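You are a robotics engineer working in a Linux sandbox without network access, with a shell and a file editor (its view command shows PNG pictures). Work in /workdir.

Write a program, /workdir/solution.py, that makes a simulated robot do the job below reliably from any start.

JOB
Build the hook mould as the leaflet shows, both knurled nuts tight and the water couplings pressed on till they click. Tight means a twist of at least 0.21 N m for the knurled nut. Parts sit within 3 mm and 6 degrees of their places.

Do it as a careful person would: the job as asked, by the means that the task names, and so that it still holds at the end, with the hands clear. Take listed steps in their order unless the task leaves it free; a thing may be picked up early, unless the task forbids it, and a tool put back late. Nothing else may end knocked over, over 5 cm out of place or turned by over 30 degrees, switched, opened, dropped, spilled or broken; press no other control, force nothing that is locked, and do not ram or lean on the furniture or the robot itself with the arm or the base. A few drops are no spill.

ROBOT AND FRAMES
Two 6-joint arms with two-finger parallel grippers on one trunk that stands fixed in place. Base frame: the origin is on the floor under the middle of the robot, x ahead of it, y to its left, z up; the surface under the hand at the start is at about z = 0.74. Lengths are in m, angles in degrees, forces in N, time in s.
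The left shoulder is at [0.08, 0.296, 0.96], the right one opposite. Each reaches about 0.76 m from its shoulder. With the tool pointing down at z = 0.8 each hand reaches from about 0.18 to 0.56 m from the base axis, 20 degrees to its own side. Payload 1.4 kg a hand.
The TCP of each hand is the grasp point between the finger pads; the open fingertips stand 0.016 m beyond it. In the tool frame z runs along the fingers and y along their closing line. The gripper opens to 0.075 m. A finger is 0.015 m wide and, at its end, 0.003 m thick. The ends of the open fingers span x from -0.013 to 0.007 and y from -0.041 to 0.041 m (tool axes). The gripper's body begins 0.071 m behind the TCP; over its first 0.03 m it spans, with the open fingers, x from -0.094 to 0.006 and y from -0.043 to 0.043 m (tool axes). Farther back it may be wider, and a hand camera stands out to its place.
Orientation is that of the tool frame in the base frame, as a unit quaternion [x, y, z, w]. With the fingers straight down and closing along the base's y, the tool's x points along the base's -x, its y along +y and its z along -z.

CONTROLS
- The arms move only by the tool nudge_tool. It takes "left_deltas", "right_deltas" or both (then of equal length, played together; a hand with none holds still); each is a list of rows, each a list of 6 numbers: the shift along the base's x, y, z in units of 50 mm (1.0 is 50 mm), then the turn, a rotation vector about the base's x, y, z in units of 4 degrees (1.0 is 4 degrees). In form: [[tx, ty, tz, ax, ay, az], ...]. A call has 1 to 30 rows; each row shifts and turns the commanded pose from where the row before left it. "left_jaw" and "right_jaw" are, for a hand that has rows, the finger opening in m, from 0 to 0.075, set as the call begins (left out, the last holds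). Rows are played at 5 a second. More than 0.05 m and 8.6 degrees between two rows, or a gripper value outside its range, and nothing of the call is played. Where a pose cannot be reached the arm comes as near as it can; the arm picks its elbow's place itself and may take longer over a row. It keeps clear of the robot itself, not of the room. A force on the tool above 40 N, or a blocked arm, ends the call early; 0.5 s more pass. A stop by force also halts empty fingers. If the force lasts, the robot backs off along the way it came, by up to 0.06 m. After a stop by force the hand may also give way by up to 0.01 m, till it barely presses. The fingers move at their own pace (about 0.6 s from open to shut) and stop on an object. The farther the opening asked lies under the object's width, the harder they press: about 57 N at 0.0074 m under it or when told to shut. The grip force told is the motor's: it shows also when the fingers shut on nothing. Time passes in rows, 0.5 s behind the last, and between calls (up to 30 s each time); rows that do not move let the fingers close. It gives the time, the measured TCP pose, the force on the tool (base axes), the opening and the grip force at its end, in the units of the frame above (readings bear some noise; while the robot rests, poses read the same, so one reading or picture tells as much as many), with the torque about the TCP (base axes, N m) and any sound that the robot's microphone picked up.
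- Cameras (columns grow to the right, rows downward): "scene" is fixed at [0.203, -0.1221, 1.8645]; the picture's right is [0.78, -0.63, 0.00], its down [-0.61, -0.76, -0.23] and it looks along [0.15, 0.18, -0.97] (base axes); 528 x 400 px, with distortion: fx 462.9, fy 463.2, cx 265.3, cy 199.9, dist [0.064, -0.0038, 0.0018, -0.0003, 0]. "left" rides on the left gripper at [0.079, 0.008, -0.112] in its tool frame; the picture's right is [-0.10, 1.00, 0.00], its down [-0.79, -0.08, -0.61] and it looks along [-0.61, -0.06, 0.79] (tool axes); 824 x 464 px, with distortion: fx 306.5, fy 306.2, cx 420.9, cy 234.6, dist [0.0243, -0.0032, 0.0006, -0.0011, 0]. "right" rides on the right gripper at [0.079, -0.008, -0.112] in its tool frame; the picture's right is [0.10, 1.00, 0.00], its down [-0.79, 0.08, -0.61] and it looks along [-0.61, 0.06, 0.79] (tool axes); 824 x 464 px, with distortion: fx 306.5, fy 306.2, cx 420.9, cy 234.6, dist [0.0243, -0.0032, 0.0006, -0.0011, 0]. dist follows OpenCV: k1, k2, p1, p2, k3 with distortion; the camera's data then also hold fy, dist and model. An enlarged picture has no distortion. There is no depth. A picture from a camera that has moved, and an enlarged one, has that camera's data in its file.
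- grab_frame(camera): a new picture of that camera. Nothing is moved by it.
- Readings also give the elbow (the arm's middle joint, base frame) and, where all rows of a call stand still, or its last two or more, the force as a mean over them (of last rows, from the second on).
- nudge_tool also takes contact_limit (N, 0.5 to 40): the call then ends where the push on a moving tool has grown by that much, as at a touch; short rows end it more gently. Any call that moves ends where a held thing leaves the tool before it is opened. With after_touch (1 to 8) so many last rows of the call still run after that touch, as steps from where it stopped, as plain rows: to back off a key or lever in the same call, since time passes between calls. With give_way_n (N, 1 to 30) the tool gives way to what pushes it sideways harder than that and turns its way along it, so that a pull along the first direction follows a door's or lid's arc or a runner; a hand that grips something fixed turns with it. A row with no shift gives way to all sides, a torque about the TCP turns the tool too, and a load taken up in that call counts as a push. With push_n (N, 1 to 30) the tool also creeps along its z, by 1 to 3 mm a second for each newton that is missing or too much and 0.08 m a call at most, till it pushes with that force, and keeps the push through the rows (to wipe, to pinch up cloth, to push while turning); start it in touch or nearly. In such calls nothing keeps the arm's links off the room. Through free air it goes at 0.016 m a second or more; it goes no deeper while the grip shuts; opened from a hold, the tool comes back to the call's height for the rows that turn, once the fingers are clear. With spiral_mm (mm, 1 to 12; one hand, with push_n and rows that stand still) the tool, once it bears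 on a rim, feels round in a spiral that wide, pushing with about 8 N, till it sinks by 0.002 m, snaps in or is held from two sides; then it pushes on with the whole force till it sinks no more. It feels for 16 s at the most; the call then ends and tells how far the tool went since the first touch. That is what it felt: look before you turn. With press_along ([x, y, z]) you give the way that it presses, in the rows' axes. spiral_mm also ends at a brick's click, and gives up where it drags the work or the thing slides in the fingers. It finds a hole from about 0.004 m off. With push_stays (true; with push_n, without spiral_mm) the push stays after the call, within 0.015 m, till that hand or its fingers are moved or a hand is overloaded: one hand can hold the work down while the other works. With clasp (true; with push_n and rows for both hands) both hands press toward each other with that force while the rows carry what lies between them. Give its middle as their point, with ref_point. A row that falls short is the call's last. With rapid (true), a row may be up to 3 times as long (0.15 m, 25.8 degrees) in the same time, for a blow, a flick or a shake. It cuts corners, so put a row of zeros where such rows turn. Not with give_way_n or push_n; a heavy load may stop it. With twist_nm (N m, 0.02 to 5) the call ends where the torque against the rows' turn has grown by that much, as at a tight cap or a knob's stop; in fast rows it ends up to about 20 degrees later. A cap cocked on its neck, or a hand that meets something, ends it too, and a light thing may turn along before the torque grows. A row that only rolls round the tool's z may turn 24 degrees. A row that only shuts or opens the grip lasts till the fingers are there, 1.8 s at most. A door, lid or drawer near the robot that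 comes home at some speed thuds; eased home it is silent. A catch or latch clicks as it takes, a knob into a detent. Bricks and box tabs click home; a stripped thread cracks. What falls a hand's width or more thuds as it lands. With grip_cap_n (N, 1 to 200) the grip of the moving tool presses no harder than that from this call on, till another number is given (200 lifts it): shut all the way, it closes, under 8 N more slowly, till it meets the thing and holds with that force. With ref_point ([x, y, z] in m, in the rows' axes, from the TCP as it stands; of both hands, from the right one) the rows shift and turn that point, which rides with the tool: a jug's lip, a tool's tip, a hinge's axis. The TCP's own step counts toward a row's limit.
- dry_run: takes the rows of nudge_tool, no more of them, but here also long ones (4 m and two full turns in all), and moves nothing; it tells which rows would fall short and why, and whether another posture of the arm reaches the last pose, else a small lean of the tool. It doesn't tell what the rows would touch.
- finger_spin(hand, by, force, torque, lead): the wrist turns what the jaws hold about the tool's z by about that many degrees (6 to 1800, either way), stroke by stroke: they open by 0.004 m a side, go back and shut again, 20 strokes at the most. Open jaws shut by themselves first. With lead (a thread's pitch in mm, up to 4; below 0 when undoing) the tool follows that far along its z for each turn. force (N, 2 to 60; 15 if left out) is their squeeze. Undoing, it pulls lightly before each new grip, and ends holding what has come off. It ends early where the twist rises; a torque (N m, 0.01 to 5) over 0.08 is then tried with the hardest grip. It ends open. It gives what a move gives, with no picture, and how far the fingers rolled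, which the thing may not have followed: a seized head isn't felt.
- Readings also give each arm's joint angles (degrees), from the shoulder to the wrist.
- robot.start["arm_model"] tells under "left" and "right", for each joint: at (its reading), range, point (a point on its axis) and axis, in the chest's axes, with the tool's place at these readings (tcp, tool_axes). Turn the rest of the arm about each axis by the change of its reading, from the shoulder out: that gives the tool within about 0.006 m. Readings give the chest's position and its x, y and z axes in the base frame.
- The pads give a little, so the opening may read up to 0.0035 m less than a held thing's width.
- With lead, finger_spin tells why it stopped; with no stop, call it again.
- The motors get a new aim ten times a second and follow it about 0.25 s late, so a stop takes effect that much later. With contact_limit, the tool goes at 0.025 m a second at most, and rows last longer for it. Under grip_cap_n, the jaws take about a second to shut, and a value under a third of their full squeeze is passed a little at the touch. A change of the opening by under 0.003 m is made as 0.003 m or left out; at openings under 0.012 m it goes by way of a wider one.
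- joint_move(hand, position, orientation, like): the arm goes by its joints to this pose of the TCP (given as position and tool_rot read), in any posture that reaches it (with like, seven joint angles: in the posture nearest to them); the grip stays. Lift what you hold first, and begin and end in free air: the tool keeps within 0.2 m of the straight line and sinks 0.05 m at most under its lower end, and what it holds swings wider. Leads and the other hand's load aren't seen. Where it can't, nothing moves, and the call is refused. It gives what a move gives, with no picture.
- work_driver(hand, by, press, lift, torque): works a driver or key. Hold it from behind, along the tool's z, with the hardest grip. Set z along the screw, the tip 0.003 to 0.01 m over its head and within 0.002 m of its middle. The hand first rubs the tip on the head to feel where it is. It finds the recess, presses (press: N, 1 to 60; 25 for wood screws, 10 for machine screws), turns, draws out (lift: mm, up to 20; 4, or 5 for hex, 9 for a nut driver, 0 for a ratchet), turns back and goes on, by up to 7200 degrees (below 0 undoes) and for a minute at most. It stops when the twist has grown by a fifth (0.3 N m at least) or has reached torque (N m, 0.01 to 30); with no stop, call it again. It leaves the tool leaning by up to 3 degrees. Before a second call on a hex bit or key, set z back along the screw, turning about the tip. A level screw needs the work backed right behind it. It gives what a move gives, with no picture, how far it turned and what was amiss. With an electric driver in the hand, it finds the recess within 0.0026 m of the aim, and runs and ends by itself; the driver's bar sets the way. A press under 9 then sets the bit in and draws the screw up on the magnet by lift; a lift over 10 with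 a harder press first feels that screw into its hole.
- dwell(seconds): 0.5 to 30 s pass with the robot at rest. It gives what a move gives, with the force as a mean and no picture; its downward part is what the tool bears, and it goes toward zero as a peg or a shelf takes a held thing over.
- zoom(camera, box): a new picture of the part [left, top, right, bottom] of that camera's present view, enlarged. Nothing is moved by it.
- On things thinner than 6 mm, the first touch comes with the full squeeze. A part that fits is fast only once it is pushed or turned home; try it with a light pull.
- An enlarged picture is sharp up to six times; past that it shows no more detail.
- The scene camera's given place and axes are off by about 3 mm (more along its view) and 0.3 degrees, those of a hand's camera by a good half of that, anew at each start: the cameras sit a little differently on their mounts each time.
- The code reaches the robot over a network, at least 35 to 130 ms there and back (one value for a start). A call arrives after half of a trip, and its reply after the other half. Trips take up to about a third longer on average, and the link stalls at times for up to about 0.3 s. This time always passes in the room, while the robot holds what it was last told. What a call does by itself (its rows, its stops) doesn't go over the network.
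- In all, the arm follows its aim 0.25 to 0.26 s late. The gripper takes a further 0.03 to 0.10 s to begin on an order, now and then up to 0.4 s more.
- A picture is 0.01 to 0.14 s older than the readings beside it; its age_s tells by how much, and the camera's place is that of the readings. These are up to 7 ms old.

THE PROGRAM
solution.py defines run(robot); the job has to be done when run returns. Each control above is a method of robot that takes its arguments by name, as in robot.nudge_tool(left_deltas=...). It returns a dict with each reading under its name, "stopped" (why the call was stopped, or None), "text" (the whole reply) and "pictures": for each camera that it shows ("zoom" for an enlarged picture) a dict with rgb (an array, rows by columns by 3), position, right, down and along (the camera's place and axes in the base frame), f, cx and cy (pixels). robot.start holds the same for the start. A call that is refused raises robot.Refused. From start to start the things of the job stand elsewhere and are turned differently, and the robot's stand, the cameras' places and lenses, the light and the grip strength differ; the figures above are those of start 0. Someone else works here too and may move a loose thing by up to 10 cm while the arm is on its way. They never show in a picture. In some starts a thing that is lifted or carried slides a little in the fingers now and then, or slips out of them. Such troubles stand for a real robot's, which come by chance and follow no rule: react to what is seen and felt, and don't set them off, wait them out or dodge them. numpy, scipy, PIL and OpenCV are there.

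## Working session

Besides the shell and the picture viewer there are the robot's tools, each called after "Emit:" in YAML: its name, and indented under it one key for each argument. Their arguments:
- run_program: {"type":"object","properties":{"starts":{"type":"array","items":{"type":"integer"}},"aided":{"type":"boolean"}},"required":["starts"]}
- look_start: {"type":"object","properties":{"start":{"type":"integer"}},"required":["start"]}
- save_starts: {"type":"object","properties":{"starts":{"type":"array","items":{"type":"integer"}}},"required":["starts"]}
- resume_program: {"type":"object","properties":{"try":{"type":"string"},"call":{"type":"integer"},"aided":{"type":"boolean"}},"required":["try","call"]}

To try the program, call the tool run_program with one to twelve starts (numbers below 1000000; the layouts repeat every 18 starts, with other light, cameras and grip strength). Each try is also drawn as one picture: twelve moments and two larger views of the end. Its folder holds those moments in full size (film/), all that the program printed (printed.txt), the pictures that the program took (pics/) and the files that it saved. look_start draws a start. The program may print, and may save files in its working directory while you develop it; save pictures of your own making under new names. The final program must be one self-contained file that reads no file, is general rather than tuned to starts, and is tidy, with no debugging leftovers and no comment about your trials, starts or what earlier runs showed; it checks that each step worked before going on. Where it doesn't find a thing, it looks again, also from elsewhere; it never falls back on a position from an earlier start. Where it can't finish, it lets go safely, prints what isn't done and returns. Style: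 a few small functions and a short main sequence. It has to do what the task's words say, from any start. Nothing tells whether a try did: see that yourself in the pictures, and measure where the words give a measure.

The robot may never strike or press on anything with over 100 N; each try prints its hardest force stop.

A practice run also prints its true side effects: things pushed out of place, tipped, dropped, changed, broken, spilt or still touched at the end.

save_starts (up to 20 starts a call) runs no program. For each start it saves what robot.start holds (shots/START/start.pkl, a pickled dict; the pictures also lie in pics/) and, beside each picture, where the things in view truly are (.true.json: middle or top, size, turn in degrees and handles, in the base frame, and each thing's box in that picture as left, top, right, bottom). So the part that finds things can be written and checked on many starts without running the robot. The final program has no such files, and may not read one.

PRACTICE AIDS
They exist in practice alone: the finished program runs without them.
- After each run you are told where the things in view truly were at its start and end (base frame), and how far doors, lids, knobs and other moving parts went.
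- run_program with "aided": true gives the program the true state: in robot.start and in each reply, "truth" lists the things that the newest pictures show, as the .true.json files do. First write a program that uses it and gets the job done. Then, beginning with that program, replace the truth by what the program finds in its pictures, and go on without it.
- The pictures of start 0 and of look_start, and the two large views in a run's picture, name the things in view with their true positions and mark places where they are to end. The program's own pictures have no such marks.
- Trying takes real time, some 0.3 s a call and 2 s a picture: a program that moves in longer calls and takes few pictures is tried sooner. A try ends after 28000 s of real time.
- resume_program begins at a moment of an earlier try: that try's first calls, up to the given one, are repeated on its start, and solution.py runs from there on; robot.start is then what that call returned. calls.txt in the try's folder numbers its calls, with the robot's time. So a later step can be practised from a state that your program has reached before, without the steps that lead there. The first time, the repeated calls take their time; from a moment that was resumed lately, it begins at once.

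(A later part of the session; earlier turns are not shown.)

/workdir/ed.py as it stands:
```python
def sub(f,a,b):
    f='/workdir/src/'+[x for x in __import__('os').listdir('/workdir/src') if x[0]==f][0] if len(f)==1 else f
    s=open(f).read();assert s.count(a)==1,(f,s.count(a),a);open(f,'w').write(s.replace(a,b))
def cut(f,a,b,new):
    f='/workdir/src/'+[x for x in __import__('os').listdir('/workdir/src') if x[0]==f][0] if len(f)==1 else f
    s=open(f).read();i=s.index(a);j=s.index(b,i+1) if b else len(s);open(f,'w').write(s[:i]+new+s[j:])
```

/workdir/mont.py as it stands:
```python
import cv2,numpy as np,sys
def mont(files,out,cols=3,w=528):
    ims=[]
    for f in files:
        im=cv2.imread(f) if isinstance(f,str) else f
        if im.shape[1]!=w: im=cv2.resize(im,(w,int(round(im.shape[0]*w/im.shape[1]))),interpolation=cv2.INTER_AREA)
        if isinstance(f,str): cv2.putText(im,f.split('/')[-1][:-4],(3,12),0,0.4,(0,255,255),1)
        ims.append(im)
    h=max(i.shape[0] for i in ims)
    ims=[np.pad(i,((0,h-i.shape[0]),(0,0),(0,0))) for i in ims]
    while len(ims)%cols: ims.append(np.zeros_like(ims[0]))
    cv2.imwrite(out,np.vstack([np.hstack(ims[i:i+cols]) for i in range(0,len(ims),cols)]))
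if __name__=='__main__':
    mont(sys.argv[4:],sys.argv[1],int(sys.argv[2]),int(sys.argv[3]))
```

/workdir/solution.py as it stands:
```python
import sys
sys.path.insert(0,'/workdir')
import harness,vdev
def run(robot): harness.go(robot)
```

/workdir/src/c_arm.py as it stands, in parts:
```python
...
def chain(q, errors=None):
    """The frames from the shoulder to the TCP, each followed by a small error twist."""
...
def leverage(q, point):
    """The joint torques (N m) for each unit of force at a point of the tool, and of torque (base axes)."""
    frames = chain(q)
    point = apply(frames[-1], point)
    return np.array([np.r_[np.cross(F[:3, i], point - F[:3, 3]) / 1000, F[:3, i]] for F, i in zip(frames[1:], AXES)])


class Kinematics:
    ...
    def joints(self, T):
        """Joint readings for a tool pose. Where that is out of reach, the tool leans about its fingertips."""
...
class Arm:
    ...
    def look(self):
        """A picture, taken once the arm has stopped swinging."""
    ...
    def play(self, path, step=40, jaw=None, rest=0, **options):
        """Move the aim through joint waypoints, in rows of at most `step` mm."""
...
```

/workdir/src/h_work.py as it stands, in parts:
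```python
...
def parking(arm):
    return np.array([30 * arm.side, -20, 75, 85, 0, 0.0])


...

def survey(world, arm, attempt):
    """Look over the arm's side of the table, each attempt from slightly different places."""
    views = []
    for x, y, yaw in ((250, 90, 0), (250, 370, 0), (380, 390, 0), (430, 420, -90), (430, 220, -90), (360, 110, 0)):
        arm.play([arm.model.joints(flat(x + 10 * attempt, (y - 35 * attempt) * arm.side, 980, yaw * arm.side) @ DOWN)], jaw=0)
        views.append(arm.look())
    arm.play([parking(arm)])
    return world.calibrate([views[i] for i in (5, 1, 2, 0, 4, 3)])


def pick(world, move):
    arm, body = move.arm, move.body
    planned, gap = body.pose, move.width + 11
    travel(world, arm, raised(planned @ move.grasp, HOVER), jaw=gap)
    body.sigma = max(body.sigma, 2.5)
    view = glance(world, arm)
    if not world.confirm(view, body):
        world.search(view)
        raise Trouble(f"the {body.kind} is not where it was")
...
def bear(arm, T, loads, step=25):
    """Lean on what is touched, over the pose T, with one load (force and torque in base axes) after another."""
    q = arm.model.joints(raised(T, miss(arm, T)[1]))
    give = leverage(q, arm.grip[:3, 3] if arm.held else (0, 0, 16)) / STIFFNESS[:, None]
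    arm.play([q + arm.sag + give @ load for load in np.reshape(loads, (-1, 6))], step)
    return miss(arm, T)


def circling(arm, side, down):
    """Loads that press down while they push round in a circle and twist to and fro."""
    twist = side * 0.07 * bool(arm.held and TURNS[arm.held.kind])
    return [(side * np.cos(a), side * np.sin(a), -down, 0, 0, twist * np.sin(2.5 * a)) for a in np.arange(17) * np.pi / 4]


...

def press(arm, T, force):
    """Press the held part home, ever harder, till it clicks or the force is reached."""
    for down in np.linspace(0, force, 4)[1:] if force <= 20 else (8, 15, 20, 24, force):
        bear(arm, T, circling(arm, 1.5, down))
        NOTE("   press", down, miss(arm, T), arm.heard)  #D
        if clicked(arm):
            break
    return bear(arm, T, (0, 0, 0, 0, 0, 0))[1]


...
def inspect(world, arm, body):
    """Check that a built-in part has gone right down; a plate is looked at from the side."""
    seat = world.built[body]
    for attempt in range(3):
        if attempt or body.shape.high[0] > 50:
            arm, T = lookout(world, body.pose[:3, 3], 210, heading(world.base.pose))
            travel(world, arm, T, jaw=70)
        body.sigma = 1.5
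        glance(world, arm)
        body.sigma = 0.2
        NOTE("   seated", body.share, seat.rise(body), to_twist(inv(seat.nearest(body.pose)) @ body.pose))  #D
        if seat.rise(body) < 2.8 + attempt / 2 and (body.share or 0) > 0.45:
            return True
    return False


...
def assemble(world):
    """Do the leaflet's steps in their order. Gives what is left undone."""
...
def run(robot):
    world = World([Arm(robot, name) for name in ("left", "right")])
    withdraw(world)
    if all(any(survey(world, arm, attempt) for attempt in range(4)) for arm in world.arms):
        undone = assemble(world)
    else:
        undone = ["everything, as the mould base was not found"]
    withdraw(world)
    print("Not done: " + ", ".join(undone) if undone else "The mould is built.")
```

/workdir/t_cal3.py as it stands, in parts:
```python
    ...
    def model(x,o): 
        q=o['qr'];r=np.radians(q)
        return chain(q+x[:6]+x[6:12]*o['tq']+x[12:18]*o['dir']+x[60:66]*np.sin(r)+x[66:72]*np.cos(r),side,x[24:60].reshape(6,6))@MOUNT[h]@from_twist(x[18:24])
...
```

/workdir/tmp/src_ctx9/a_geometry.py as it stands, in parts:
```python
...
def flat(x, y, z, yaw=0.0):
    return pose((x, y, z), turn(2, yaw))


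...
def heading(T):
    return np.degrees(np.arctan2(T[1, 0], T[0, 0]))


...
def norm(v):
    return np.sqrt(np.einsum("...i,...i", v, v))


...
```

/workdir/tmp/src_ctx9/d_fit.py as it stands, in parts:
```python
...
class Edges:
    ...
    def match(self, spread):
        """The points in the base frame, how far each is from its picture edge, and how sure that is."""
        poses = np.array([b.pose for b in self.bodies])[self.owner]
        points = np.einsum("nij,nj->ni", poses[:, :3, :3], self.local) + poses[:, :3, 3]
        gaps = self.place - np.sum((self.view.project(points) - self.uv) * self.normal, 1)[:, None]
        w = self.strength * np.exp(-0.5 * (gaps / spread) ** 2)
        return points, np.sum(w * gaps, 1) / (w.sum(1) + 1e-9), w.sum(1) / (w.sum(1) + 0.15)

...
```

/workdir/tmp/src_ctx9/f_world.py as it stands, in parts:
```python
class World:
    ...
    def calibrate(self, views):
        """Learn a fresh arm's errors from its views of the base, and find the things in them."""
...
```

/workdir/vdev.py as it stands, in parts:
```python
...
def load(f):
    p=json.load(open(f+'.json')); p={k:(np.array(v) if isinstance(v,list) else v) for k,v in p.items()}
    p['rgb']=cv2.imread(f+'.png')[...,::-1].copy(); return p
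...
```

```bash
cd /workdir && cat > t_stat2.py <<'E'
from vdev import *
import re,collections
out=collections.defaultdict(list)
for d in sorted(sum((glob.glob(f'runs/{r}_*') for r in sys.argv[1:]),[])):
    L=open(d+'/log.txt').read().split('\n');F=pickle.load(open(d+'/ft.pkl','rb'));seq=[]
    for l in L:
        m=re.match(r'(\d+) +press (\S+) \((\S+) (\S+)\)(.*)',l)
        if m: seq.append((int(m[1]),float(m[2]),float(m[4]),m[5]))
        if ' ended ' in l and seq:
            f=[f for f in F if f[0]<=seq[-1][0]][-1]
            lever=leverage(f[3],(0,0,12))[:,:3];c=norm(1000*lever.T@np.radians(lever[:,2]/STIFFNESS))
            off=norm(chain(f[2])[-1][:3,3]-chain(f[3])[-1][:3,3])
            out[f[6]].append((125/c,off,d[-3:],[(s[1],s[2]) for s in seq],l.split()[-1]));seq=[]
for k in ('insert','runner bar','bush','ring','coupling'):
    print(k,np.round(sorted(o[0] for o in out[k])).astype(int),'max off',max(o[1] for o in out[k]))
for k in ('bush','coupling'):
    for o in out[k]: print(k,round(o[0]),o[2],' '.join(f'{a:.0f}:{b}' for a,b in o[3]),'end',o[4])
E
python t_stat2.py 041 044 | cut -c1-330
```

```text
insert [19 21 22 24 24 24 24 25 25 26 26 26 27 27 27 28 28 29 29 30 30 30 31 31 31 31 31 32 33 33 33 33 33 33 33 34 34 34 34 35 36 36 36 36 37 37 37 37 37 37 38 38 39 39 39 39 39 40 41 42 42 44 44 45 46 46
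 48 51 51 56 59] max off 97.21926482904493
runner bar [22 24 25 26 27 28 28 29 31 31 31 32 32 33 34 37 44 49] max off 69.99353374697075
bush [15 20 22 22 23 23 23 25 29 30 37 37 41 48 48 48 49 54] max off 137.61721072000722
ring [20 20 21 23 23 23 23 27 28 28 29 29 29 36 42 53 55] max off 73.05802102017553
coupling [22 23 23 23 26 31 32 32 33 33 35 35 37 37 38 38 38 39 39 40 42 46 47 52 54 60 64] max off 90.94172136079057
bush 23 206 5:5.7 10:2.2 15:-4.3 end -0.63
bush 22 209 5:4.9 10:1.9 15:-4.2 end -0.78
bush 22 210 5:6.0 10:2.5 15:-4.4 end -0.64
bush 15 211 5:4.8 10:2.4 15:-2.0 end 3.29
bush 23 212 5:6.7 10:4.2 15:-1.9 end 0.36
bush 54 213 5:7.9 10:6.4 15:0.8 end 1.11
bush 41 216 5:6.5 10:4.2 15:0.5 end 2.56
bush 29 235 5:5.7 10:3.9 15:-1.3 end -0.09
bush 37 237 5:8.5 10:7.5 15:0.9 end 1.52
bush 25 238 5:6.5 10:3.9 15:-1.2 end 1.24
bush 37 239 5:7.5 10:5.3 15:-0.9 end 0.75
bush 20 240 5:5.7 10:3.3 15:-4.7 end -1.55
bush 23 244 5:7.5 10:5.3 15:-0.2 end 3.01
bush 30 247 5:6.4 10:3.7 15:-1.5 end -0.74
bush 48 251 5:7.1 10:5.9 15:3.9 end 4.67
bush 49 251 5:7.2 10:6.2 15:3.5 end 4.94
bush 48 251 5:7.7 10:6.3 15:3.7 end 5.03
bush 48 251 5:7.4 10:5.4 15:1.6 end 3.00
coupling 42 206 8:4.1 15:2.0 20:-2.4 end -0.67
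coupling 26 206 8:4.1 15:1.6 20:-2.8 end -0.68
coupling 33 209 8:3.2 15:0.2 20:-5.0 end -1.29
coupling 40 209 8:4.7 15:2.3 20:-2.7 end 0.21
coupling 47 210 8:6.1 15:3.9 20:-0.7 end 0.90
coupling 39 210 8:4.3 15:1.5 20:-2.6 end -0.65
coupling 33 212 8:3.6 15:-1.6 end 0.34
coupling 35 212 8:4.9 15:-1.7 end 0.45
coupling 60 213 8:4.2 15:-0.6 end -0.52
coupling 31 213 8:2.8 15:0.3 20:-4.4 end -0.39
coupling 46 216 8:5.1 15:3.1 20:-1.6 end 0.53
coupling 38 216 8:3.7 15:-2.3 end 0.14
coupling 37 237 8:3.0 15:0.5 20:-4.1 end -0.95
coupling 64 237 8:4.3 15:-0.4 end -0.09
coupling 38 238 8:-1.1 15:-2.5 20:-3.1 24:-4.1 28:-5.7 end -0.55
coupling 35 238 8:2.9 15:0.3 20:-4.2 end -1.13
coupling 23 238 8:3.0 15:0.8 20:-4.4 end -0.95
coupling 52 239 8:6.7 15:4.5 20:0.2 end 1.86
coupling 37 239 8:3.9 15:1.3 20:-3.3 end -0.84
coupling 32 240 8:3.6 15:0.1 20:-4.9 end -0.67
coupling 22 240 8:2.6 15:-0.7 20:-6.6 end -0.70
coupling 23 244 8:2.4 15:-0.5 20:-5.6 end -2.09
coupling 23 244 8:3.4 15:0.9 20:-4.3 end -1.30
coupling 38 247 8:4.8 15:2.6 20:-1.8 end -0.33
coupling 32 247 8:3.5 15:1.2 20:-4.1 end -0.19
coupling 39 251 8:6.1 15:3.3 20:-1.2 end 1.55
coupling 54 251 8:2.9 15:1.2 20:-2.8 end -1.49
```

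```bash
cd /workdir && python - <<'E'
from ed import *
cut('h','def press(','        bear(arm, T, circling(arm, 1.5, down))','''def press(arm, T, force):
    """Press the held part home, ever harder, till it clicks or the force is reached, as far as the soft arm can."""
    lever = leverage(arm.q, arm.grip[:3, 3])[:, :3]
    force = min(force, 0.13 / norm(lever.T @ np.radians(lever[:, 2] / STIFFNESS)))
    for down in np.linspace(0, force, 4 if force <= 20 else 6)[1:]:
''')
sub('h','''heading(world.base.pose))
            travel''','''heading(world.base.pose))
            if not arm:
                continue
            travel''')
sub('h','''    if all(any(survey(world, arm, attempt) for attempt in range(4)) for arm in world.arms):
        undone = assemble(world)
    else:
        undone = ["everything, as the mould base was not found"]
''','''    if all(any(survey(world, arm, attempt) for attempt in range(4)) for arm in world.arms):
        undone = assemble(world)
    else:
        undone = ["everything, as the mould base was not found"]
''')
cut('h','def survey(','def pick(','''def survey(world, arm, attempt):
    """Look over the arm's side of the table, each attempt from slightly different places."""
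    views = []
    try:
        for x, y, yaw in ((250, 90, 0), (250, 370, 0), (380, 390, 0), (430, 420, -90), (430, 220, -90), (360, 110, 0)):
            T = flat(x + 10 * attempt, (y - 35 * attempt) * arm.side, 980, yaw * arm.side) @ DOWN
            arm.play([arm.model.joints(T)], jaw=0)
            views.append(arm.look())
        arm.play([parking(arm)])
    except Trouble as trouble:
        print(trouble)
        return False
    return world.calibrate([views[i] for i in (5, 1, 2, 0, 4, 3)])


''')
E
cat build.py; python build.py tmp/sol.py; awk 'length>125{print FILENAME": "FNR": "length}' tmp/sol.py | wc -l; awk 'length>120' tmp/sol.py | wc -l; python -m pyflakes tmp/sol.py 2>&1 | head; python - <<'E'
import ast,re
s=open('/workdir/tmp/sol.py').read();t=ast.parse(s)
names=[n.name for n in ast.walk(t) if isinstance(n,(ast.FunctionDef,ast.ClassDef))]+[x.id for n in t.body if isinstance(n,ast.Assign) for x in ast.walk(n.targets[0]) if isinstance(x,ast.Name)]
print([n for n in names if len(re.findall(r'\b'+n+r'\b',s))<2])
attrs={n.attr for n in ast.walk(t) if isinstance(n,ast.Attribute) and isinstance(n.ctx,ast.Store)}
print([a for a in attrs if not any(isinstance(n,ast.Attribute) and n.attr==a and isinstance(n.ctx,ast.Load) for n in ast.walk(t))])
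E
head -20 tmp/sol.py
```

```text
import glob,re,sys
s='\n\n'.join(open(f).read().strip('\n')+'\n' for f in sorted(glob.glob('/workdir/src/*.py')))
s=''.join(l for l in s.splitlines(True) if not l.rstrip().endswith('#D'))
open('/workdir/'+(sys.argv[1] if len(sys.argv)>1 else 'solution.py'),'w').write(s)
print(len(s.splitlines()),'lines; longest',max(map(len,s.splitlines())))
1793 lines; longest 142
11
24
python3.13: No module named pyflakes
[]
['low']
import functools

import cv2
import numpy as np
from scipy.spatial import ConvexHull
from scipy.spatial.transform import Rotation

cv2.setNumThreads(1)

# ---------------------------------------------------------------- geometry

TABLE = 740.0
BARE, GREY, BRASS, RED, BLUE, UNSEEN = range(6)
RANDOM = np.random.default_rng(0)


def turn(axis, degrees):
    """Rotation matrix about a coordinate axis (0, 1, 2)."""
    c, s = np.cos(np.radians(degrees)), np.sin(np.radians(degrees))
    i, j = (axis + 1) % 3, (axis + 2) % 3
```

```bash
cd /workdir && sed -i 's/^CAP=.*/CAP=75/' harness.py && cp plain.py solution.py && cat plain.py
```

```text
import sys
sys.path.insert(0,'/workdir')
import harness,vdev
def run(robot): harness.go(robot)
```

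Emit:
run_program:
  starts: [243]
  aided: true

```text
start 243: the program ran to its end; ended at 128 s after 76 calls; force stops 0; side effects: mould spacer1 is still touched; picture: runs/046_start243/film.png
truly, at the start (base frame, m): mould base middle [0.442, -0.017, 0.789], turned 93.0 degrees; spacer block middle [0.327, 0.164, 0.755], turned 51.0 degrees; return spring middle [0.601, 0.009, 0.75], turned 42.0 degrees; spacer block middle [0.255, -0.355, 0.755], turned -64.0 degrees; return spring middle [0.359, -0.133, 0.75], turned 180.0 degrees; ejector plate middle [0.53, -0.01, 0.767], turned -89.0 degrees; pocket plate middle [0.594, 0.246, 0.748], turned -1.0 degrees; cavity insert middle [0.242, 0.285, 0.748], turned -167.0 degrees; cavity insert middle [0.572, 0.134, 0.748], turned 18.0 degrees; cavity insert middle [0.329, -0.277, 0.748], turned 151.0 degrees; cavity insert middle [0.588, -0.154, 0.748], turned -170.0 degrees; runner bar middle [0.304, 0.273, 0.748], turned -167.0 degrees; cover plate middle [0.513, -0.341, 0.751], turned -106.0 degrees; sprue bush middle [0.228, 0.133, 0.755], turned -2.0 degrees; locating ring middle [0.333, -0.459, 0.745], turned 173.0 degrees; knurled nut middle [0.425, 0.167, 0.747], turned -120.0 degrees
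truly, at the end (base frame, m): mould base middle [0.442, -0.016, 0.789], turned 93.0 degrees; spacer block middle [0.437, 0.089, 0.771], turned 92.0 degrees; return spring middle [0.601, 0.009, 0.75], turned 42.0 degrees; spacer block middle [0.255, -0.355, 0.755], turned -64.0 degrees; return spring middle [0.359, -0.133, 0.75], turned 180.0 degrees; ejector plate middle [0.53, -0.01, 0.767], turned -89.0 degrees; pocket plate middle [0.594, 0.246, 0.748], turned -1.0 degrees; cavity insert middle [0.242, 0.285, 0.748], turned -167.0 degrees; cavity insert middle [0.572, 0.134, 0.748], turned 18.0 degrees; cavity insert middle [0.329, -0.277, 0.748], turned 151.0 degrees; cavity insert middle [0.588, -0.154, 0.748], turned -170.0 degrees; runner bar middle [0.304, 0.273, 0.748], turned -167.0 degrees; cover plate middle [0.513, -0.341, 0.751], turned -106.0 degrees; sprue bush middle [0.228, 0.133, 0.755], turned -2.0 degrees; locating ring middle [0.333, -0.459, 0.745], turned 173.0 degrees; knurled nut middle [0.425, 0.167, 0.747], turned -120.0 degrees
```

```bash
cd /workdir && sed -i 's/^CAP=.*/CAP=2100/' harness.py; du -sh runs; df -h /workdir | tail -1
```

```text
6.9G	runs
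/dev/vda        252G  8.6G   73G  11% /
```

Emit:
run_program:
  starts: [252,253,254,259,260,261,262,263,264,266,267,268]
  aided: true

```text
start 252: the program ran to its end; ended at 1837 s after 1125 calls; force stops 0; side effects: none; picture: runs/047_start252/film.png
truly, at the start (base frame, m): mould base middle [0.41, 0.09, 0.789], turned -90.0 degrees; spacer block middle [0.553, 0.272, 0.755], turned -82.0 degrees; return spring middle [0.323, 0.286, 0.75], turned 169.0 degrees; spacer block middle [0.257, -0.043, 0.755], turned -83.0 degrees; return spring middle [0.36, -0.1, 0.75], turned 154.0 degrees; ejector plate middle [0.536, 0.145, 0.767], turned 124.0 degrees; pocket plate middle [0.561, 0.487, 0.748], turned 45.0 degrees; cavity insert middle [0.254, 0.304, 0.748], turned 38.0 degrees; cavity insert middle [0.38, 0.305, 0.748], turned 118.0 degrees; cavity insert middle [0.423, -0.173, 0.748], turned -179.0 degrees; cavity insert middle [0.296, -0.221, 0.748], turned -155.0 degrees; runner bar middle [0.299, 0.178, 0.748], turned 143.0 degrees; cover plate middle [0.502, -0.186, 0.751], turned -91.0 degrees; sprue bush middle [0.239, 0.085, 0.755], turned 87.0 degrees; locating ring middle [0.375, -0.343, 0.745], turned -124.0 degrees; knurled nut middle [0.347, 0.475, 0.747], turned -21.0 degrees
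truly, at the end (base frame, m): mould base middle [0.41, 0.09, 0.789], turned -90.0 degrees; spacer block middle [0.41, 0.196, 0.771], turned -90.0 degrees; spacer block middle [0.41, -0.016, 0.771], turned -90.0 degrees; ejector plate middle [0.41, 0.09, 0.783], turned 90.0 degrees; pocket plate middle [0.41, 0.09, 0.794], turned -90.0 degrees; cavity insert middle [0.41, 0.061, 0.804], turned -90.0 degrees; cavity insert middle [0.41, 0.119, 0.804], turned 91.0 degrees; cavity insert middle [0.41, 0.021, 0.804], turned -90.0 degrees; cavity insert middle [0.409, 0.158, 0.804], turned 90.0 degrees; cover plate middle [0.41, 0.09, 0.823], turned -90.0 degrees; sprue bush middle [0.41, 0.09, 0.827], turned 154.0 degrees; locating ring middle [0.41, 0.09, 0.829], turned -72.0 degrees; knurled nut middle [0.41, 0.196, 0.831], turned 84.0 degrees; water coupling middle [0.41, 0.032, 0.841], turned 23.0 degrees; knurled nut middle [0.41, -0.016, 0.831], turned -81.0 degrees; water coupling middle [0.41, 0.148, 0.84], turned -88.0 degrees
42 stopped in row 5 (left hand): the held thing left the tool; the commanded pose is now the measured one
149 stopped in row 4 (left hand): the held thing left the tool; the commanded pose is now the measured one
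156 the ejector plate is not where it was
1125 The mould is built.

start 253: the program ran to its end; ended at 2596 s after 1420 calls; force stops 1, the hardest at 40 N; side effects: none; picture: runs/047_start253/film.png
truly, at the start (base frame, m): mould base middle [0.439, -0.015, 0.789], turned -95.0 degrees; spacer block middle [0.401, 0.449, 0.755], turned -134.0 degrees; return spring middle [0.412, 0.286, 0.75], turned -44.0 degrees; spacer block middle [0.439, -0.194, 0.755], turned 106.0 degrees; return spring middle [0.677, -0.195, 0.75], turned 56.0 degrees; ejector plate middle [0.55, 0.011, 0.767], turned 92.0 degrees; pocket plate middle [0.633, 0.108, 0.748], turned 92.0 degrees; cavity insert middle [0.72, 0.298, 0.748], turned 53.0 degrees; cavity insert middle [0.547, 0.162, 0.748], turned 167.0 degrees; cavity insert middle [0.325, 0.07, 0.748], turned -134.0 degrees; cavity insert middle [0.403, -0.33, 0.748], turned -70.0 degrees; runner bar middle [0.662, -0.092, 0.748], turned -29.0 degrees; cover plate middle [0.569, -0.217, 0.751], turned -88.0 degrees; sprue bush middle [0.287, -0.17, 0.755], turned 112.0 degrees; locating ring middle [0.322, -0.352, 0.745], turned 91.0 degrees; knurled nut middle [0.655, 0.338, 0.747], turned -168.0 degrees
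truly, at the end (base frame, m): mould base middle [0.439, -0.015, 0.789], turned -95.0 degrees; spacer block middle [0.447, 0.09, 0.771], turned -94.0 degrees; return spring middle [0.435, -0.065, 0.776], turned 174.0 degrees; spacer block middle [0.43, -0.121, 0.771], turned 86.0 degrees; ejector plate middle [0.439, -0.015, 0.783], turned 85.0 degrees; pocket plate middle [0.439, -0.015, 0.794], turned 86.0 degrees; cavity insert middle [0.368, 0.077, 0.748], turned 1.0 degrees; cavity insert middle [0.444, 0.054, 0.804], turned 85.0 degrees; cavity insert middle [0.441, 0.013, 0.804], turned 86.0 degrees; cavity insert middle [0.434, -0.084, 0.805], turned -95.0 degrees; runner bar middle [0.662, -0.092, 0.748], turned -29.0 degrees; cover plate middle [0.569, -0.217, 0.751], turned -88.0 degrees; sprue bush middle [0.253, -0.15, 0.751], turned 58.0 degrees; locating ring middle [0.322, -0.352, 0.745], turned 91.0 degrees; knurled nut middle [0.655, 0.338, 0.747], turned -168.0 degrees; water coupling middle [0.286, 0.378, 0.749], turned -178.0 degrees
t where it was
293 the ejector plate does not go in
340 the ejector plate is not where it was
691 stopped in row 2 (left hand): the held thing left the tool; the commanded pose is now the measured one
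731 stopped in row 3 (right hand): the held thing left the tool; the commanded pose is now the measured one
737 the insert is not where it was
796 the insert is not where it was
832 the fingers missed the insert
849 the fingers missed the insert
869 the fingers do not get round the insert
885 the fingers missed the insert
900 the fingers do not get round the insert
906 the insert is not where it was
920 the fingers missed the insert
925 the insert is not where it was
944 the fingers missed the insert
950 the insert is not where it was
953 there is no way to take the insert
1010 there is no way to take the insert
1012 there is no way to take the insert
1018 the insert is not where it was
1030 stopped in row 12 (left hand): the arm was blocked; the commanded pose is now the measured one
1037 the insert is not where it was
1040 there is no way to take the insert
1046 there is no way to take the insert
1050 the insert is not where it was
1051 stopped in row 3 (left hand): the arm was blocked; the commanded pose is now the measured one
1053 stopped in row 1 (left hand): the force on the tool passed its limit at 40 N (the readings are from after the stop); the commanded pose is now the measured one
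1114 the insert is not where it was
1125 the insert is not where it was
1130 the insert is not where it was
1133 there is no way to take the insert
1137 there is no way to take the insert
1141 the insert is not where it was
1149 stopped in row 13 (left hand): the arm was blocked; the commanded pose is now the measured one
1150 stopped in row 6 (left hand): the arm was blocked; the commanded pose is now the measured one
1162 the fingers do not get round the insert
1169 the fingers do not get round the insert
1174 the insert is not where it was
1177 there is no way to take the insert
1178 stopped in row 12 (left hand): the arm was blocked; the commanded pose is now the measured one
1190 the insert is not where it was
1228 the insert is no longer there
1237 the insert is not where it was
1242 the insert is not where it was
1297 the fingers do not get round the insert
1304 the insert is not where it was
1313 the insert is not where it was
1376 the insert is not where it was
1420 Not done: the insert, the runner bar, the cover plate, the nut, the bush, the ring, the coupling

start 254: the program ran to its end; ended at 2603 s after 1629 calls; force stops 0; side effects: none; picture: runs/047_start254/film.png
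truly, at the start (base frame, m): mould base middle [0.494, -0.086, 0.789], turned -92.0 degrees; spacer block middle [0.441, 0.172, 0.755], turned 136.0 degrees; return spring middle [0.38, 0.16, 0.75], turned 101.0 degrees; spacer block middle [0.481, -0.283, 0.755], turned -169.0 degrees; return spring middle [0.268, -0.12, 0.75], turned 162.0 degrees; ejector plate middle [0.611, -0.041, 0.767], turned -70.0 degrees; pocket plate middle [0.544, 0.192, 0.748], turned -94.0 degrees; cavity insert middle [0.35, 0.215, 0.748], turned 140.0 degrees; cavity insert middle [0.393, 0.023, 0.748], turned 107.0 degrees; cavity insert middle [0.393, -0.387, 0.748], turned -82.0 degrees; cavity insert middle [0.321, -0.387, 0.748], turned 15.0 degrees; runner bar middle [0.413, -0.294, 0.748], turned 110.0 degrees; cover plate middle [0.611, -0.373, 0.751], turned 177.0 degrees; sprue bush middle [0.323, 0.135, 0.755], turned -86.0 degrees; locating ring middle [0.605, -0.482, 0.745], turned -89.0 degrees; knurled nut middle [0.6, 0.385, 0.747], turned 159.0 degrees
truly, at the end (base frame, m): mould base middle [0.494, -0.086, 0.789], turned -92.0 degrees; spacer block middle [0.496, 0.02, 0.771], turned 88.0 degrees; spacer block middle [0.491, -0.192, 0.771], turned -91.0 degrees; ejector plate middle [0.494, -0.086, 0.783], turned -91.0 degrees; pocket plate middle [0.494, -0.086, 0.794], turned -92.0 degrees; cover plate middle [0.493, -0.087, 0.827], turned -92.0 degrees; sprue bush middle [0.323, 0.135, 0.755], turned -86.0 degrees; locating ring middle [0.605, -0.482, 0.745], turned -89.0 degrees; knurled nut middle [0.6, 0.385, 0.747], turned 159.0 degrees; water coupling middle [0.521, 0.419, 0.749], turned -92.0 degrees; knurled nut middle [0.497, -0.502, 0.747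], turned 65.0 degrees; water coupling middle [0.67, 0.262, 0.749], turned 145.0 degrees
151 stopped in row 4 (right hand): the held thing left the tool; the commanded pose is now the measured one
347 stopped in row 1 (left hand): the held thing left the tool; the commanded pose is now the measured one
656 stopped in row 4 (right hand): the held thing left the tool; the commanded pose is now the measured one
717 the cover plate has not gone right down
770 the cover plate has not gone right down
823 the cover plate has not gone right down
891 the cover plate has not gone right down
948 the cover plate has not gone right down
1016 the cover plate has not gone right down
1084 the cover plate has not gone right down
1134 the cover plate has not gone right down
1190 the cover plate has not gone right down
1199 there is no way to take the cover plate
1264 the cover plate has not gone right down
1327 the cover plate has not gone right down
1389 the cover plate has not gone right down
1462 the cover plate has not gone right down
1468 there is no way to take the cover plate
1507 the cover plate is not where it was
1562 the cover plate has not gone right down
1573 the cover plate is not where it was
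1624 the cover plate has not gone right down
1629 Not done: the cover plate, the nut, the bush, the ring, the coupling

start 259: the program ran to its end; ended at 1874 s after 1171 calls; force stops 1, the hardest at 40 N; side effects: none; picture: runs/047_start259/film.png
truly, at the start (base frame, m): mould base middle [0.447, 0.008, 0.789], turned -97.0 degrees; spacer block middle [0.298, 0.403, 0.755], turned 41.0 degrees; return spring middle [0.617, 0.189, 0.75], turned -67.0 degrees; spacer block middle [0.449, -0.183, 0.755], turned -154.0 degrees; return spring middle [0.337, -0.296, 0.75], turned -68.0 degrees; ejector plate middle [0.519, 0.257, 0.767], turned 87.0 degrees; pocket plate middle [0.466, 0.499, 0.748], turned -171.0 degrees; cavity insert middle [0.376, 0.236, 0.748], turned -39.0 degrees; cavity insert middle [0.352, 0.08, 0.748], turned 91.0 degrees; cavity insert middle [0.293, -0.088, 0.748], turned -113.0 degrees; cavity insert middle [0.546, 0.063, 0.748], turned 5.0 degrees; runner bar middle [0.636, -0.094, 0.748], turned -99.0 degrees; cover plate middle [0.613, -0.252, 0.751], turned -82.0 degrees; sprue bush middle [0.291, -0.233, 0.755], turned 30.0 degrees; locating ring middle [0.366, -0.428, 0.745], turned 50.0 degrees; knurled nut middle [0.632, 0.413, 0.747], turned 31.0 degrees
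truly, at the end (base frame, m): mould base middle [0.447, 0.008, 0.789], turned -97.0 degrees; spacer block middle [0.46, 0.113, 0.771], turned 83.0 degrees; spacer block middle [0.435, -0.098, 0.771], turned -96.0 degrees; ejector plate middle [0.447, 0.008, 0.783], turned 83.0 degrees; pocket plate middle [0.447, 0.008, 0.794], turned 83.0 degrees; cavity insert middle [0.444, -0.021, 0.804], turned -97.0 degrees; cavity insert middle [0.439, -0.06, 0.804], turned -97.0 degrees; cover plate middle [0.447, 0.008, 0.823], turned 83.0 degrees; sprue bush middle [0.447, 0.008, 0.827], turned -45.0 degrees; locating ring middle [0.447, 0.008, 0.829], turned 52.0 degrees; knurled nut middle [0.459, 0.113, 0.831], turned -74.0 degrees; water coupling middle [0.454, 0.066, 0.84], turned 83.0 degrees; knurled nut middle [0.434, -0.097, 0.831], turned -125.0 degrees; water coupling middle [0.44, -0.049, 0.84], turned 121.0 degrees
391 the insert is no longer there
536 the cover plate is not where it was
1105 stopped in row 4 (left hand): the force on the tool passed its limit at 40 N (the readings are from after the stop); the commanded pose is now the measured one
1171 The mould is built.

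start 260: the program ran to its end; ended at 1998 s after 1239 calls; force stops 0; side effects: none; picture: runs/047_start260/film.png
truly, at the start (base frame, m): mould base middle [0.429, 0.049, 0.789], turned -93.0 degrees; spacer block middle [0.313, 0.22, 0.755], turned 97.0 degrees; return spring middle [0.296, 0.121, 0.75], turned -110.0 degrees; spacer block middle [0.282, -0.392, 0.755], turned 17.0 degrees; return spring middle [0.347, -0.219, 0.75], turned 153.0 degrees; ejector plate middle [0.554, 0.055, 0.767], turned -81.0 degrees; pocket plate middle [0.539, 0.471, 0.748], turned -69.0 degrees; cavity insert middle [0.315, 0.522, 0.748], turned 78.0 degrees; cavity insert middle [0.408, 0.335, 0.748], turned -100.0 degrees; cavity insert middle [0.238, 0.06, 0.748], turned -172.0 degrees; cavity insert middle [0.384, -0.133, 0.748], turned -138.0 degrees; runner bar middle [0.259, -0.091, 0.748], turned -146.0 degrees; cover plate middle [0.51, -0.225, 0.751], turned -75.0 degrees; sprue bush middle [0.421, -0.214, 0.755], turned -82.0 degrees; locating ring middle [0.241, -0.305, 0.745], turned 71.0 degrees; knurled nut middle [0.504, 0.282, 0.747], turned 27.0 degrees
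truly, at the end (base frame, m): mould base middle [0.429, 0.049, 0.789], turned -93.0 degrees; spacer block middle [0.435, 0.155, 0.771], turned 87.0 degrees; spacer block middle [0.423, -0.057, 0.771], turned 87.0 degrees; ejector plate middle [0.429, 0.049, 0.783], turned -93.0 degrees; pocket plate middle [0.428, 0.049, 0.794], turned -93.0 degrees; cover plate middle [0.429, 0.049, 0.823], turned 87.0 degrees; sprue bush middle [0.429, 0.048, 0.827], turned -151.0 degrees; locating ring middle [0.429, 0.049, 0.829], turned -4.0 degrees; knurled nut middle [0.434, 0.155, 0.831], turned -85.0 degrees; water coupling middle [0.426, -0.009, 0.84], turned -77.0 degrees; knurled nut middle [0.423, -0.057, 0.831], turned -50.0 degrees; water coupling middle [0.432, 0.106, 0.84], turned 49.0 degrees
366 stopped in row 3 (left hand): the held thing left the tool; the commanded pose is now the measured one
1034 the ring has not gone right down
1239 The mould is built.

start 261: the program ran to its end; ended at 1955 s after 1239 calls; force stops 0; side effects: none; picture: runs/047_start261/film.png
truly, at the start (base frame, m): mould base middle [0.442, -0.016, 0.789], turned 93.0 degrees; spacer block middle [0.327, 0.164, 0.755], turned 51.0 degrees; return spring middle [0.601, 0.01, 0.75], turned 42.0 degrees; spacer block middle [0.255, -0.355, 0.755], turned -64.0 degrees; return spring middle [0.359, -0.133, 0.75], turned 180.0 degrees; ejector plate middle [0.53, -0.01, 0.767], turned -89.0 degrees; pocket plate middle [0.594, 0.246, 0.748], turned -1.0 degrees; cavity insert middle [0.242, 0.285, 0.748], turned -167.0 degrees; cavity insert middle [0.572, 0.134, 0.748], turned 18.0 degrees; cavity insert middle [0.329, -0.277, 0.748], turned 151.0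 degrees; cavity insert middle [0.589, -0.154, 0.748], turned -170.0 degrees; runner bar middle [0.304, 0.273, 0.748], turned -167.0 degrees; cover plate middle [0.513, -0.341, 0.751], turned -106.0 degrees; sprue bush middle [0.228, 0.133, 0.755], turned -2.0 degrees; locating ring middle [0.334, -0.459, 0.745], turned 173.0 degrees; knurled nut middle [0.425, 0.167, 0.747], turned -120.0 degrees
truly, at the end (base frame, m): mould base middle [0.442, -0.016, 0.789], turned 93.0 degrees; spacer block middle [0.437, 0.09, 0.771], turned 93.0 degrees; return spring middle [0.439, 0.033, 0.776], turned 127.0 degrees; spacer block middle [0.446, -0.122, 0.771], turned 92.0 degrees; return spring middle [0.445, -0.065, 0.776], turned 176.0 degrees; ejector plate middle [0.442, -0.016, 0.783], turned -88.0 degrees; pocket plate middle [0.442, -0.016, 0.794], turned -87.0 degrees; cavity insert middle [0.441, 0.013, 0.804], turned 92.0 degrees; cavity insert middle [0.439, 0.053, 0.804], turned 92.0 degrees; cavity insert middle [0.443, -0.045, 0.804], turned -87.0 degrees; cavity insert middle [0.445, -0.085, 0.804], turned -88.0 degrees; runner bar middle [0.443, -0.017, 0.804], turned 93.0 degrees; cover plate middle [0.442, -0.016, 0.823], turned -88.0 degrees; sprue bush middle [0.442, -0.016, 0.827], turned -101.0 degrees; locating ring middle [0.443, -0.016, 0.829], turned -169.0 degrees; knurled nut middle [0.437, 0.09, 0.831], turned 137.0 degrees
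1239 The mould is built.

start 262: the program ran to its end; ended at 1781 s after 1188 calls; force stops 0; side effects: none; picture: runs/047_start262/film.png
truly, at the start (base frame, m): mould base middle [0.513, -0.039, 0.789], turned -87.0 degrees; spacer block middle [0.409, 0.226, 0.755], turned -177.0 degrees; return spring middle [0.428, 0.106, 0.75], turned -174.0 degrees; spacer block middle [0.621, -0.402, 0.755], turned 88.0 degrees; return spring middle [0.686, 0.0, 0.75], turned -7.0 degrees; ejector plate middle [0.626, -0.09, 0.767], turned -92.0 degrees; pocket plate middle [0.628, 0.254, 0.748], turned -106.0 degrees; cavity insert middle [0.349, 0.028, 0.748], turned 71.0 degrees; cavity insert middle [0.516, 0.15, 0.748], turned -14.0 degrees; cavity insert middle [0.383, -0.271, 0.748], turned -49.0 degrees; cavity insert middle [0.502, -0.435, 0.748], turned -109.0 degrees; runner bar middle [0.339, 0.192, 0.748], turned -13.0 degrees; cover plate middle [0.395, -0.471, 0.751], turned 88.0 degrees; sprue bush middle [0.409, 0.039, 0.755], turned -5.0 degrees; locating ring middle [0.575, -0.475, 0.745], turned -167.0 degrees; knurled nut middle [0.526, 0.381, 0.747], turned 140.0 degrees
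truly, at the end (base frame, m): mould base middle [0.513, -0.038, 0.789], turned -87.0 degrees; spacer block middle [0.507, 0.067, 0.771], turned -88.0 degrees; spacer block middle [0.517, -0.144, 0.771], turned 93.0 degrees; ejector plate middle [0.512, -0.038, 0.783], turned -87.0 degrees; pocket plate middle [0.513, -0.038, 0.794], turned -88.0 degrees; cavity insert middle [0.51, 0.031, 0.804], turned 92.0 degrees; cavity insert middle [0.511, -0.009, 0.804], turned 92.0 degrees; cavity insert middle [0.516, -0.107, 0.804], turned -88.0 degrees; cavity insert middle [0.514, -0.067, 0.804], turned -88.0 degrees; runner bar middle [0.512, -0.038, 0.804], turned 93.0 degrees; cover plate middle [0.513, -0.038, 0.823], turned 93.0 degrees; sprue bush middle [0.513, -0.038, 0.827], turned -61.0 degrees; locating ring middle [0.513, -0.038, 0.829], turned -95.0 degrees; knurled nut middle [0.508, 0.068, 0.831], turned -7.0 degrees; water coupling middle [0.51, 0.02, 0.84], turned 107.0 degrees; knurled nut middle [0.517, -0.144, 0.831], turned 127.0 degrees
1188 The mould is built.

start 263: the program ran to its end; ended at 1793 s after 1133 calls; force stops 0; side effects: none; picture: runs/047_start263/film.png
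truly, at the start (base frame, m): mould base middle [0.415, -0.082, 0.789], turned -93.0 degrees; spacer block middle [0.439, 0.319, 0.755], turned -14.0 degrees; return spring middle [0.271, -0.01, 0.75], turned 161.0 degrees; spacer block middle [0.669, -0.315, 0.755], turned 63.0 degrees; return spring middle [0.371, -0.335, 0.75], turned 155.0 degrees; ejector plate middle [0.547, -0.024, 0.767], turned -84.0 degrees; pocket plate middle [0.508, 0.283, 0.748], turned 89.0 degrees; cavity insert middle [0.33, 0.304, 0.748], turned 179.0 degrees; cavity insert middle [0.247, 0.081, 0.748], turned 165.0 degrees; cavity insert middle [0.299, -0.162, 0.748], turned 77.0 degrees; cavity insert middle [0.316, -0.231, 0.748], turned -124.0 degrees; runner bar middle [0.377, 0.101, 0.748], turned 8.0 degrees; cover plate middle [0.518, -0.299, 0.751], turned -95.0 degrees; sprue bush middle [0.237, 0.259, 0.755], turned -15.0 degrees; locating ring middle [0.304, -0.43, 0.745], turned 155.0 degrees; knurled nut middle [0.307, 0.133, 0.747], turned -72.0 degrees
truly, at the end (base frame, m): mould base middle [0.415, -0.081, 0.789], turned -93.0 degrees; spacer block middle [0.421, 0.025, 0.771], turned -93.0 degrees; spacer block middle [0.409, -0.188, 0.771], turned 87.0 degrees; ejector plate middle [0.415, -0.081, 0.783], turned 87.0 degrees; pocket plate middle [0.415, -0.082, 0.794], turned -93.0 degrees; cavity insert middle [0.416, -0.053, 0.804], turned 87.0 degrees; cavity insert middle [0.411, -0.15, 0.804], turned -93.0 degrees; cavity insert middle [0.419, -0.013, 0.804], turned 87.0 degrees; cavity insert middle [0.413, -0.111, 0.804], turned -93.0 degrees; runner bar middle [0.415, -0.082, 0.804], turned 86.0 degrees; cover plate middle [0.415, -0.082, 0.823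], turned -93.0 degrees; sprue bush middle [0.415, -0.082, 0.828], turned 122.0 degrees; locating ring middle [0.415, -0.082, 0.829], turned -49.0 degrees; knurled nut middle [0.421, 0.024, 0.831], turned 140.0 degrees; water coupling middle [0.418, -0.024, 0.84], turned 75.0 degrees; knurled nut middle [0.409, -0.187, 0.831], turned 174.0 degrees
1133 The mould is built.

start 264: the program ran to its end; ended at 1777 s after 1129 calls; force stops 0; side effects: none; picture: runs/047_start264/film.png
truly, at the start (base frame, m): mould base middle [0.402, 0.081, 0.789], turned -90.0 degrees; spacer block middle [0.307, 0.241, 0.755], turned -37.0 degrees; return spring middle [0.395, 0.462, 0.75], turned 0.0 degrees; spacer block middle [0.27, -0.151, 0.755], turned 113.0 degrees; return spring middle [0.307, 0.102, 0.75], turned 101.0 degrees; ejector plate middle [0.554, 0.085, 0.767], turned 95.0 degrees; pocket plate middle [0.501, 0.312, 0.748], turned -90.0 degrees; cavity insert middle [0.258, -0.058, 0.748], turned -155.0 degrees; cavity insert middle [0.408, 0.41, 0.748], turned -178.0 degrees; cavity insert middle [0.382, -0.153, 0.748], turned -180.0 degrees; cavity insert middle [0.34, -0.088, 0.748], turned -101.0 degrees; runner bar middle [0.268, 0.138, 0.748], turned 92.0 degrees; cover plate middle [0.541, -0.16, 0.751], turned -85.0 degrees; sprue bush middle [0.334, -0.29, 0.755], turned 87.0 degrees; locating ring middle [0.454, -0.27, 0.745], turned 163.0 degrees; knurled nut middle [0.593, 0.326, 0.747], turned 77.0 degrees
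truly, at the end (base frame, m): mould base middle [0.402, 0.081, 0.789], turned -90.0 degrees; spacer block middle [0.402, -0.025, 0.771], turned -90.0 degrees; ejector plate middle [0.402, 0.081, 0.783], turned -90.0 degrees; pocket plate middle [0.402, 0.081, 0.794], turned 90.0 degrees; cover plate middle [0.402, 0.081, 0.823], turned -90.0 degrees; sprue bush middle [0.402, 0.08, 0.827], turned 167.0 degrees; locating ring middle [0.403, 0.08, 0.829], turned -106.0 degrees; knurled nut middle [0.402, 0.187, 0.831], turned -27.0 degrees; water coupling middle [0.402, 0.023, 0.84], turned 85.0 degrees; knurled nut middle [0.401, -0.025, 0.831], turned -160.0 degrees
1129 The mould is built.

start 266: the program ran to its end; ended at 2265 s after 1334 calls; force stops 0; side effects: none; picture: runs/047_start266/film.png
truly, at the start (base frame, m): mould base middle [0.458, 0.02, 0.789], turned 77.0 degrees; spacer block middle [0.429, 0.413, 0.755], turned 56.0 degrees; return spring middle [0.397, 0.255, 0.75], turned -129.0 degrees; spacer block middle [0.295, -0.209, 0.755], turned -46.0 degrees; return spring middle [0.286, -0.137, 0.75], turned 59.0 degrees; ejector plate middle [0.592, 0.015, 0.767], turned 86.0 degrees; pocket plate middle [0.688, 0.34, 0.748], turned -13.0 degrees; cavity insert middle [0.384, 0.331, 0.748], turned 110.0 degrees; cavity insert middle [0.486, 0.211, 0.748], turned 25.0 degrees; cavity insert middle [0.325, 0.123, 0.748], turned -64.0 degrees; cavity insert middle [0.373, -0.167, 0.748], turned 85.0 degrees; runner bar middle [0.547, -0.172, 0.748], turned -173.0 degrees; cover plate middle [0.564, -0.356, 0.751], turned -99.0 degrees; sprue bush middle [0.363, -0.244, 0.755], turned 7.0 degrees; locating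 ring middle [0.438, -0.248, 0.745], turned 23.0 degrees; knurled nut middle [0.486, 0.483, 0.747], turned -20.0 degrees
truly, at the end (base frame, m): mould base middle [0.458, 0.02, 0.789], turned 77.0 degrees; return spring middle [0.469, 0.067, 0.776], turned 56.0 degrees; spacer block middle [0.434, -0.082, 0.771], turned -103.0 degrees; return spring middle [0.447, -0.027, 0.776], turned 125.0 degrees; ejector plate middle [0.458, 0.02, 0.783], turned 77.0 degrees; pocket plate middle [0.459, 0.02, 0.794], turned -103.0 degrees; cavity insert middle [0.452, -0.008, 0.804], turned -103.0 degrees; cavity insert middle [0.466, 0.049, 0.804], turned 77.0 degrees; cavity insert middle [0.443, -0.047, 0.804], turned -104.0 degrees; runner bar middle [0.459, 0.02, 0.804], turned -103.0 degrees; cover plate middle [0.459, 0.02, 0.823], turned -103.0 degrees; sprue bush middle [0.459, 0.02, 0.827], turned -46.0 degrees; locating ring middle [0.458, 0.021, 0.829], turned -22.0 degrees; knurled nut middle [0.483, 0.123, 0.831], turned -20.0 degrees; water coupling middle [0.472, 0.077, 0.84], turned 2.0 degrees; knurled nut middle [0.434, -0.083, 0.831], turned 19.0 degrees
344 the insert is no longer there
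532 stopped in row 1 (right hand): the held thing left the tool; the commanded pose is now the measured one
1334 The mould is built.

start 267: the program ran to its end; ended at 1913 s after 1263 calls; force stops 0; side effects: none; picture: runs/047_start267/film.png
truly, at the start (base frame, m): mould base middle [0.383, -0.096, 0.789], turned -90.0 degrees; spacer block middle [0.274, 0.197, 0.755], turned -118.0 degrees; return spring middle [0.295, 0.302, 0.75], turned -166.0 degrees; spacer block middle [0.454, -0.449, 0.755], turned 25.0 degrees; return spring middle [0.374, -0.313, 0.75], turned 170.0 degrees; ejector plate middle [0.565, -0.112, 0.767], turned -94.0 degrees; pocket plate middle [0.533, 0.168, 0.748], turned -91.0 degrees; cavity insert middle [0.413, 0.26, 0.748], turned 42.0 degrees; cavity insert middle [0.256, 0.066, 0.748], turned 155.0 degrees; cavity insert middle [0.282, -0.052, 0.748], turned 23.0 degrees; cavity insert middle [0.233, -0.241, 0.748], turned 7.0 degrees; runner bar middle [0.369, 0.08, 0.748], turned -6.0 degrees; cover plate middle [0.554, -0.419, 0.751], turned -96.0 degrees; sprue bush middle [0.365, -0.448, 0.755], turned 95.0 degrees; locating ring middle [0.358, -0.378, 0.745], turned 96.0 degrees; knurled nut middle [0.627, 0.148, 0.747], turned -47.0 degrees
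truly, at the end (base frame, m): mould base middle [0.382, -0.096, 0.789], turned -90.0 degrees; spacer block middle [0.383, 0.009, 0.771], turned -90.0 degrees; spacer block middle [0.382, -0.202, 0.771], turned 89.0 degrees; ejector plate middle [0.382, -0.096, 0.783], turned -90.0 degrees; pocket plate middle [0.383, -0.097, 0.794], turned -90.0 degrees; cavity insert middle [0.383, -0.027, 0.804], turned 90.0 degrees; cover plate middle [0.382, -0.096, 0.823], turned -90.0 degrees; sprue bush middle [0.383, -0.096, 0.827], turned -176.0 degrees; locating ring middle [0.383, -0.096, 0.829], turned -172.0 degrees; knurled nut middle [0.382, -0.202, 0.831], turned -126.0 degrees; water coupling middle [0.381, -0.155, 0.841], turned 47.0 degrees; knurled nut middle [0.383, 0.01, 0.831], turned 6.0 degrees; water coupling middle [0.383, -0.038, 0.84], turned 153.0 degrees
83 the spacer is not where it was
549 the cover plate is not where it was
561 the cover plate is no longer there
587 the cover plate is not where it was
1263 The mould is built.

start 268: the program ran to its end; ended at 1616 s after 1029 calls; force stops 0; side effects: none; picture: runs/047_start268/film.png
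truly, at the start (base frame, m): mould base middle [0.46, -0.01, 0.789], turned -90.0 degrees; spacer block middle [0.402, 0.222, 0.755], turned -98.0 degrees; return spring middle [0.502, 0.364, 0.75], turned 91.0 degrees; spacer block middle [0.281, 0.107, 0.755], turned -11.0 degrees; return spring middle [0.425, -0.351, 0.75], turned -89.0 degrees; ejector plate middle [0.584, 0.099, 0.767], turned 77.0 degrees; pocket plate middle [0.6, 0.263, 0.748], turned -175.0 degrees; cavity insert middle [0.373, 0.335, 0.748], turned -15.0 degrees; cavity insert middle [0.36, 0.05, 0.748], turned 176.0 degrees; cavity insert middle [0.372, -0.174, 0.748], turned 25.0 degrees; cavity insert middle [0.589, -0.118, 0.748], turned -114.0 degrees; runner bar middle [0.296, -0.147, 0.748], turned -109.0 degrees; cover plate middle [0.552, -0.368, 0.751], turned -91.0 degrees; sprue bush middle [0.293, 0.017, 0.755], turned -85.0 degrees; locating ring middle [0.465, -0.442, 0.745], turned 41.0 degrees; knurled nut middle [0.458, 0.422, 0.747], turned -163.0 degrees
truly, at the end (base frame, m): mould base middle [0.46, -0.01, 0.789], turned -90.0 degrees; spacer block middle [0.46, 0.097, 0.771], turned -90.0 degrees; spacer block middle [0.46, -0.116, 0.771], turned -90.0 degrees; ejector plate middle [0.46, -0.009, 0.783], turned 90.0 degrees; pocket plate middle [0.46, -0.009, 0.794], turned 90.0 degrees; cavity insert middle [0.46, 0.02, 0.804], turned 90.0 degrees; cavity insert middle [0.46, 0.06, 0.804], turned 90.0 degrees; cover plate middle [0.46, -0.01, 0.823], turned 90.0 degrees; sprue bush middle [0.46, -0.01, 0.827], turned -177.0 degrees; locating ring middle [0.46, -0.011, 0.829], turned 24.0 degrees; knurled nut middle [0.46, 0.096, 0.831], turned 48.0 degrees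; water coupling middle [0.46, -0.068, 0.84], turned 57.0 degrees; knurled nut middle [0.46, -0.116, 0.831], turned 146.0 degrees; water coupling middle [0.46, 0.048, 0.84], turned 137.0 degrees
149 stopped in row 4 (right hand): the held thing left the tool; the commanded pose is now the measured one
237 the spring is not where it was
281 stopped in row 1 (left hand): the held thing left the tool; the commanded pose is now the measured one
911 the coupling is not where it was
1029 The mould is built.
```

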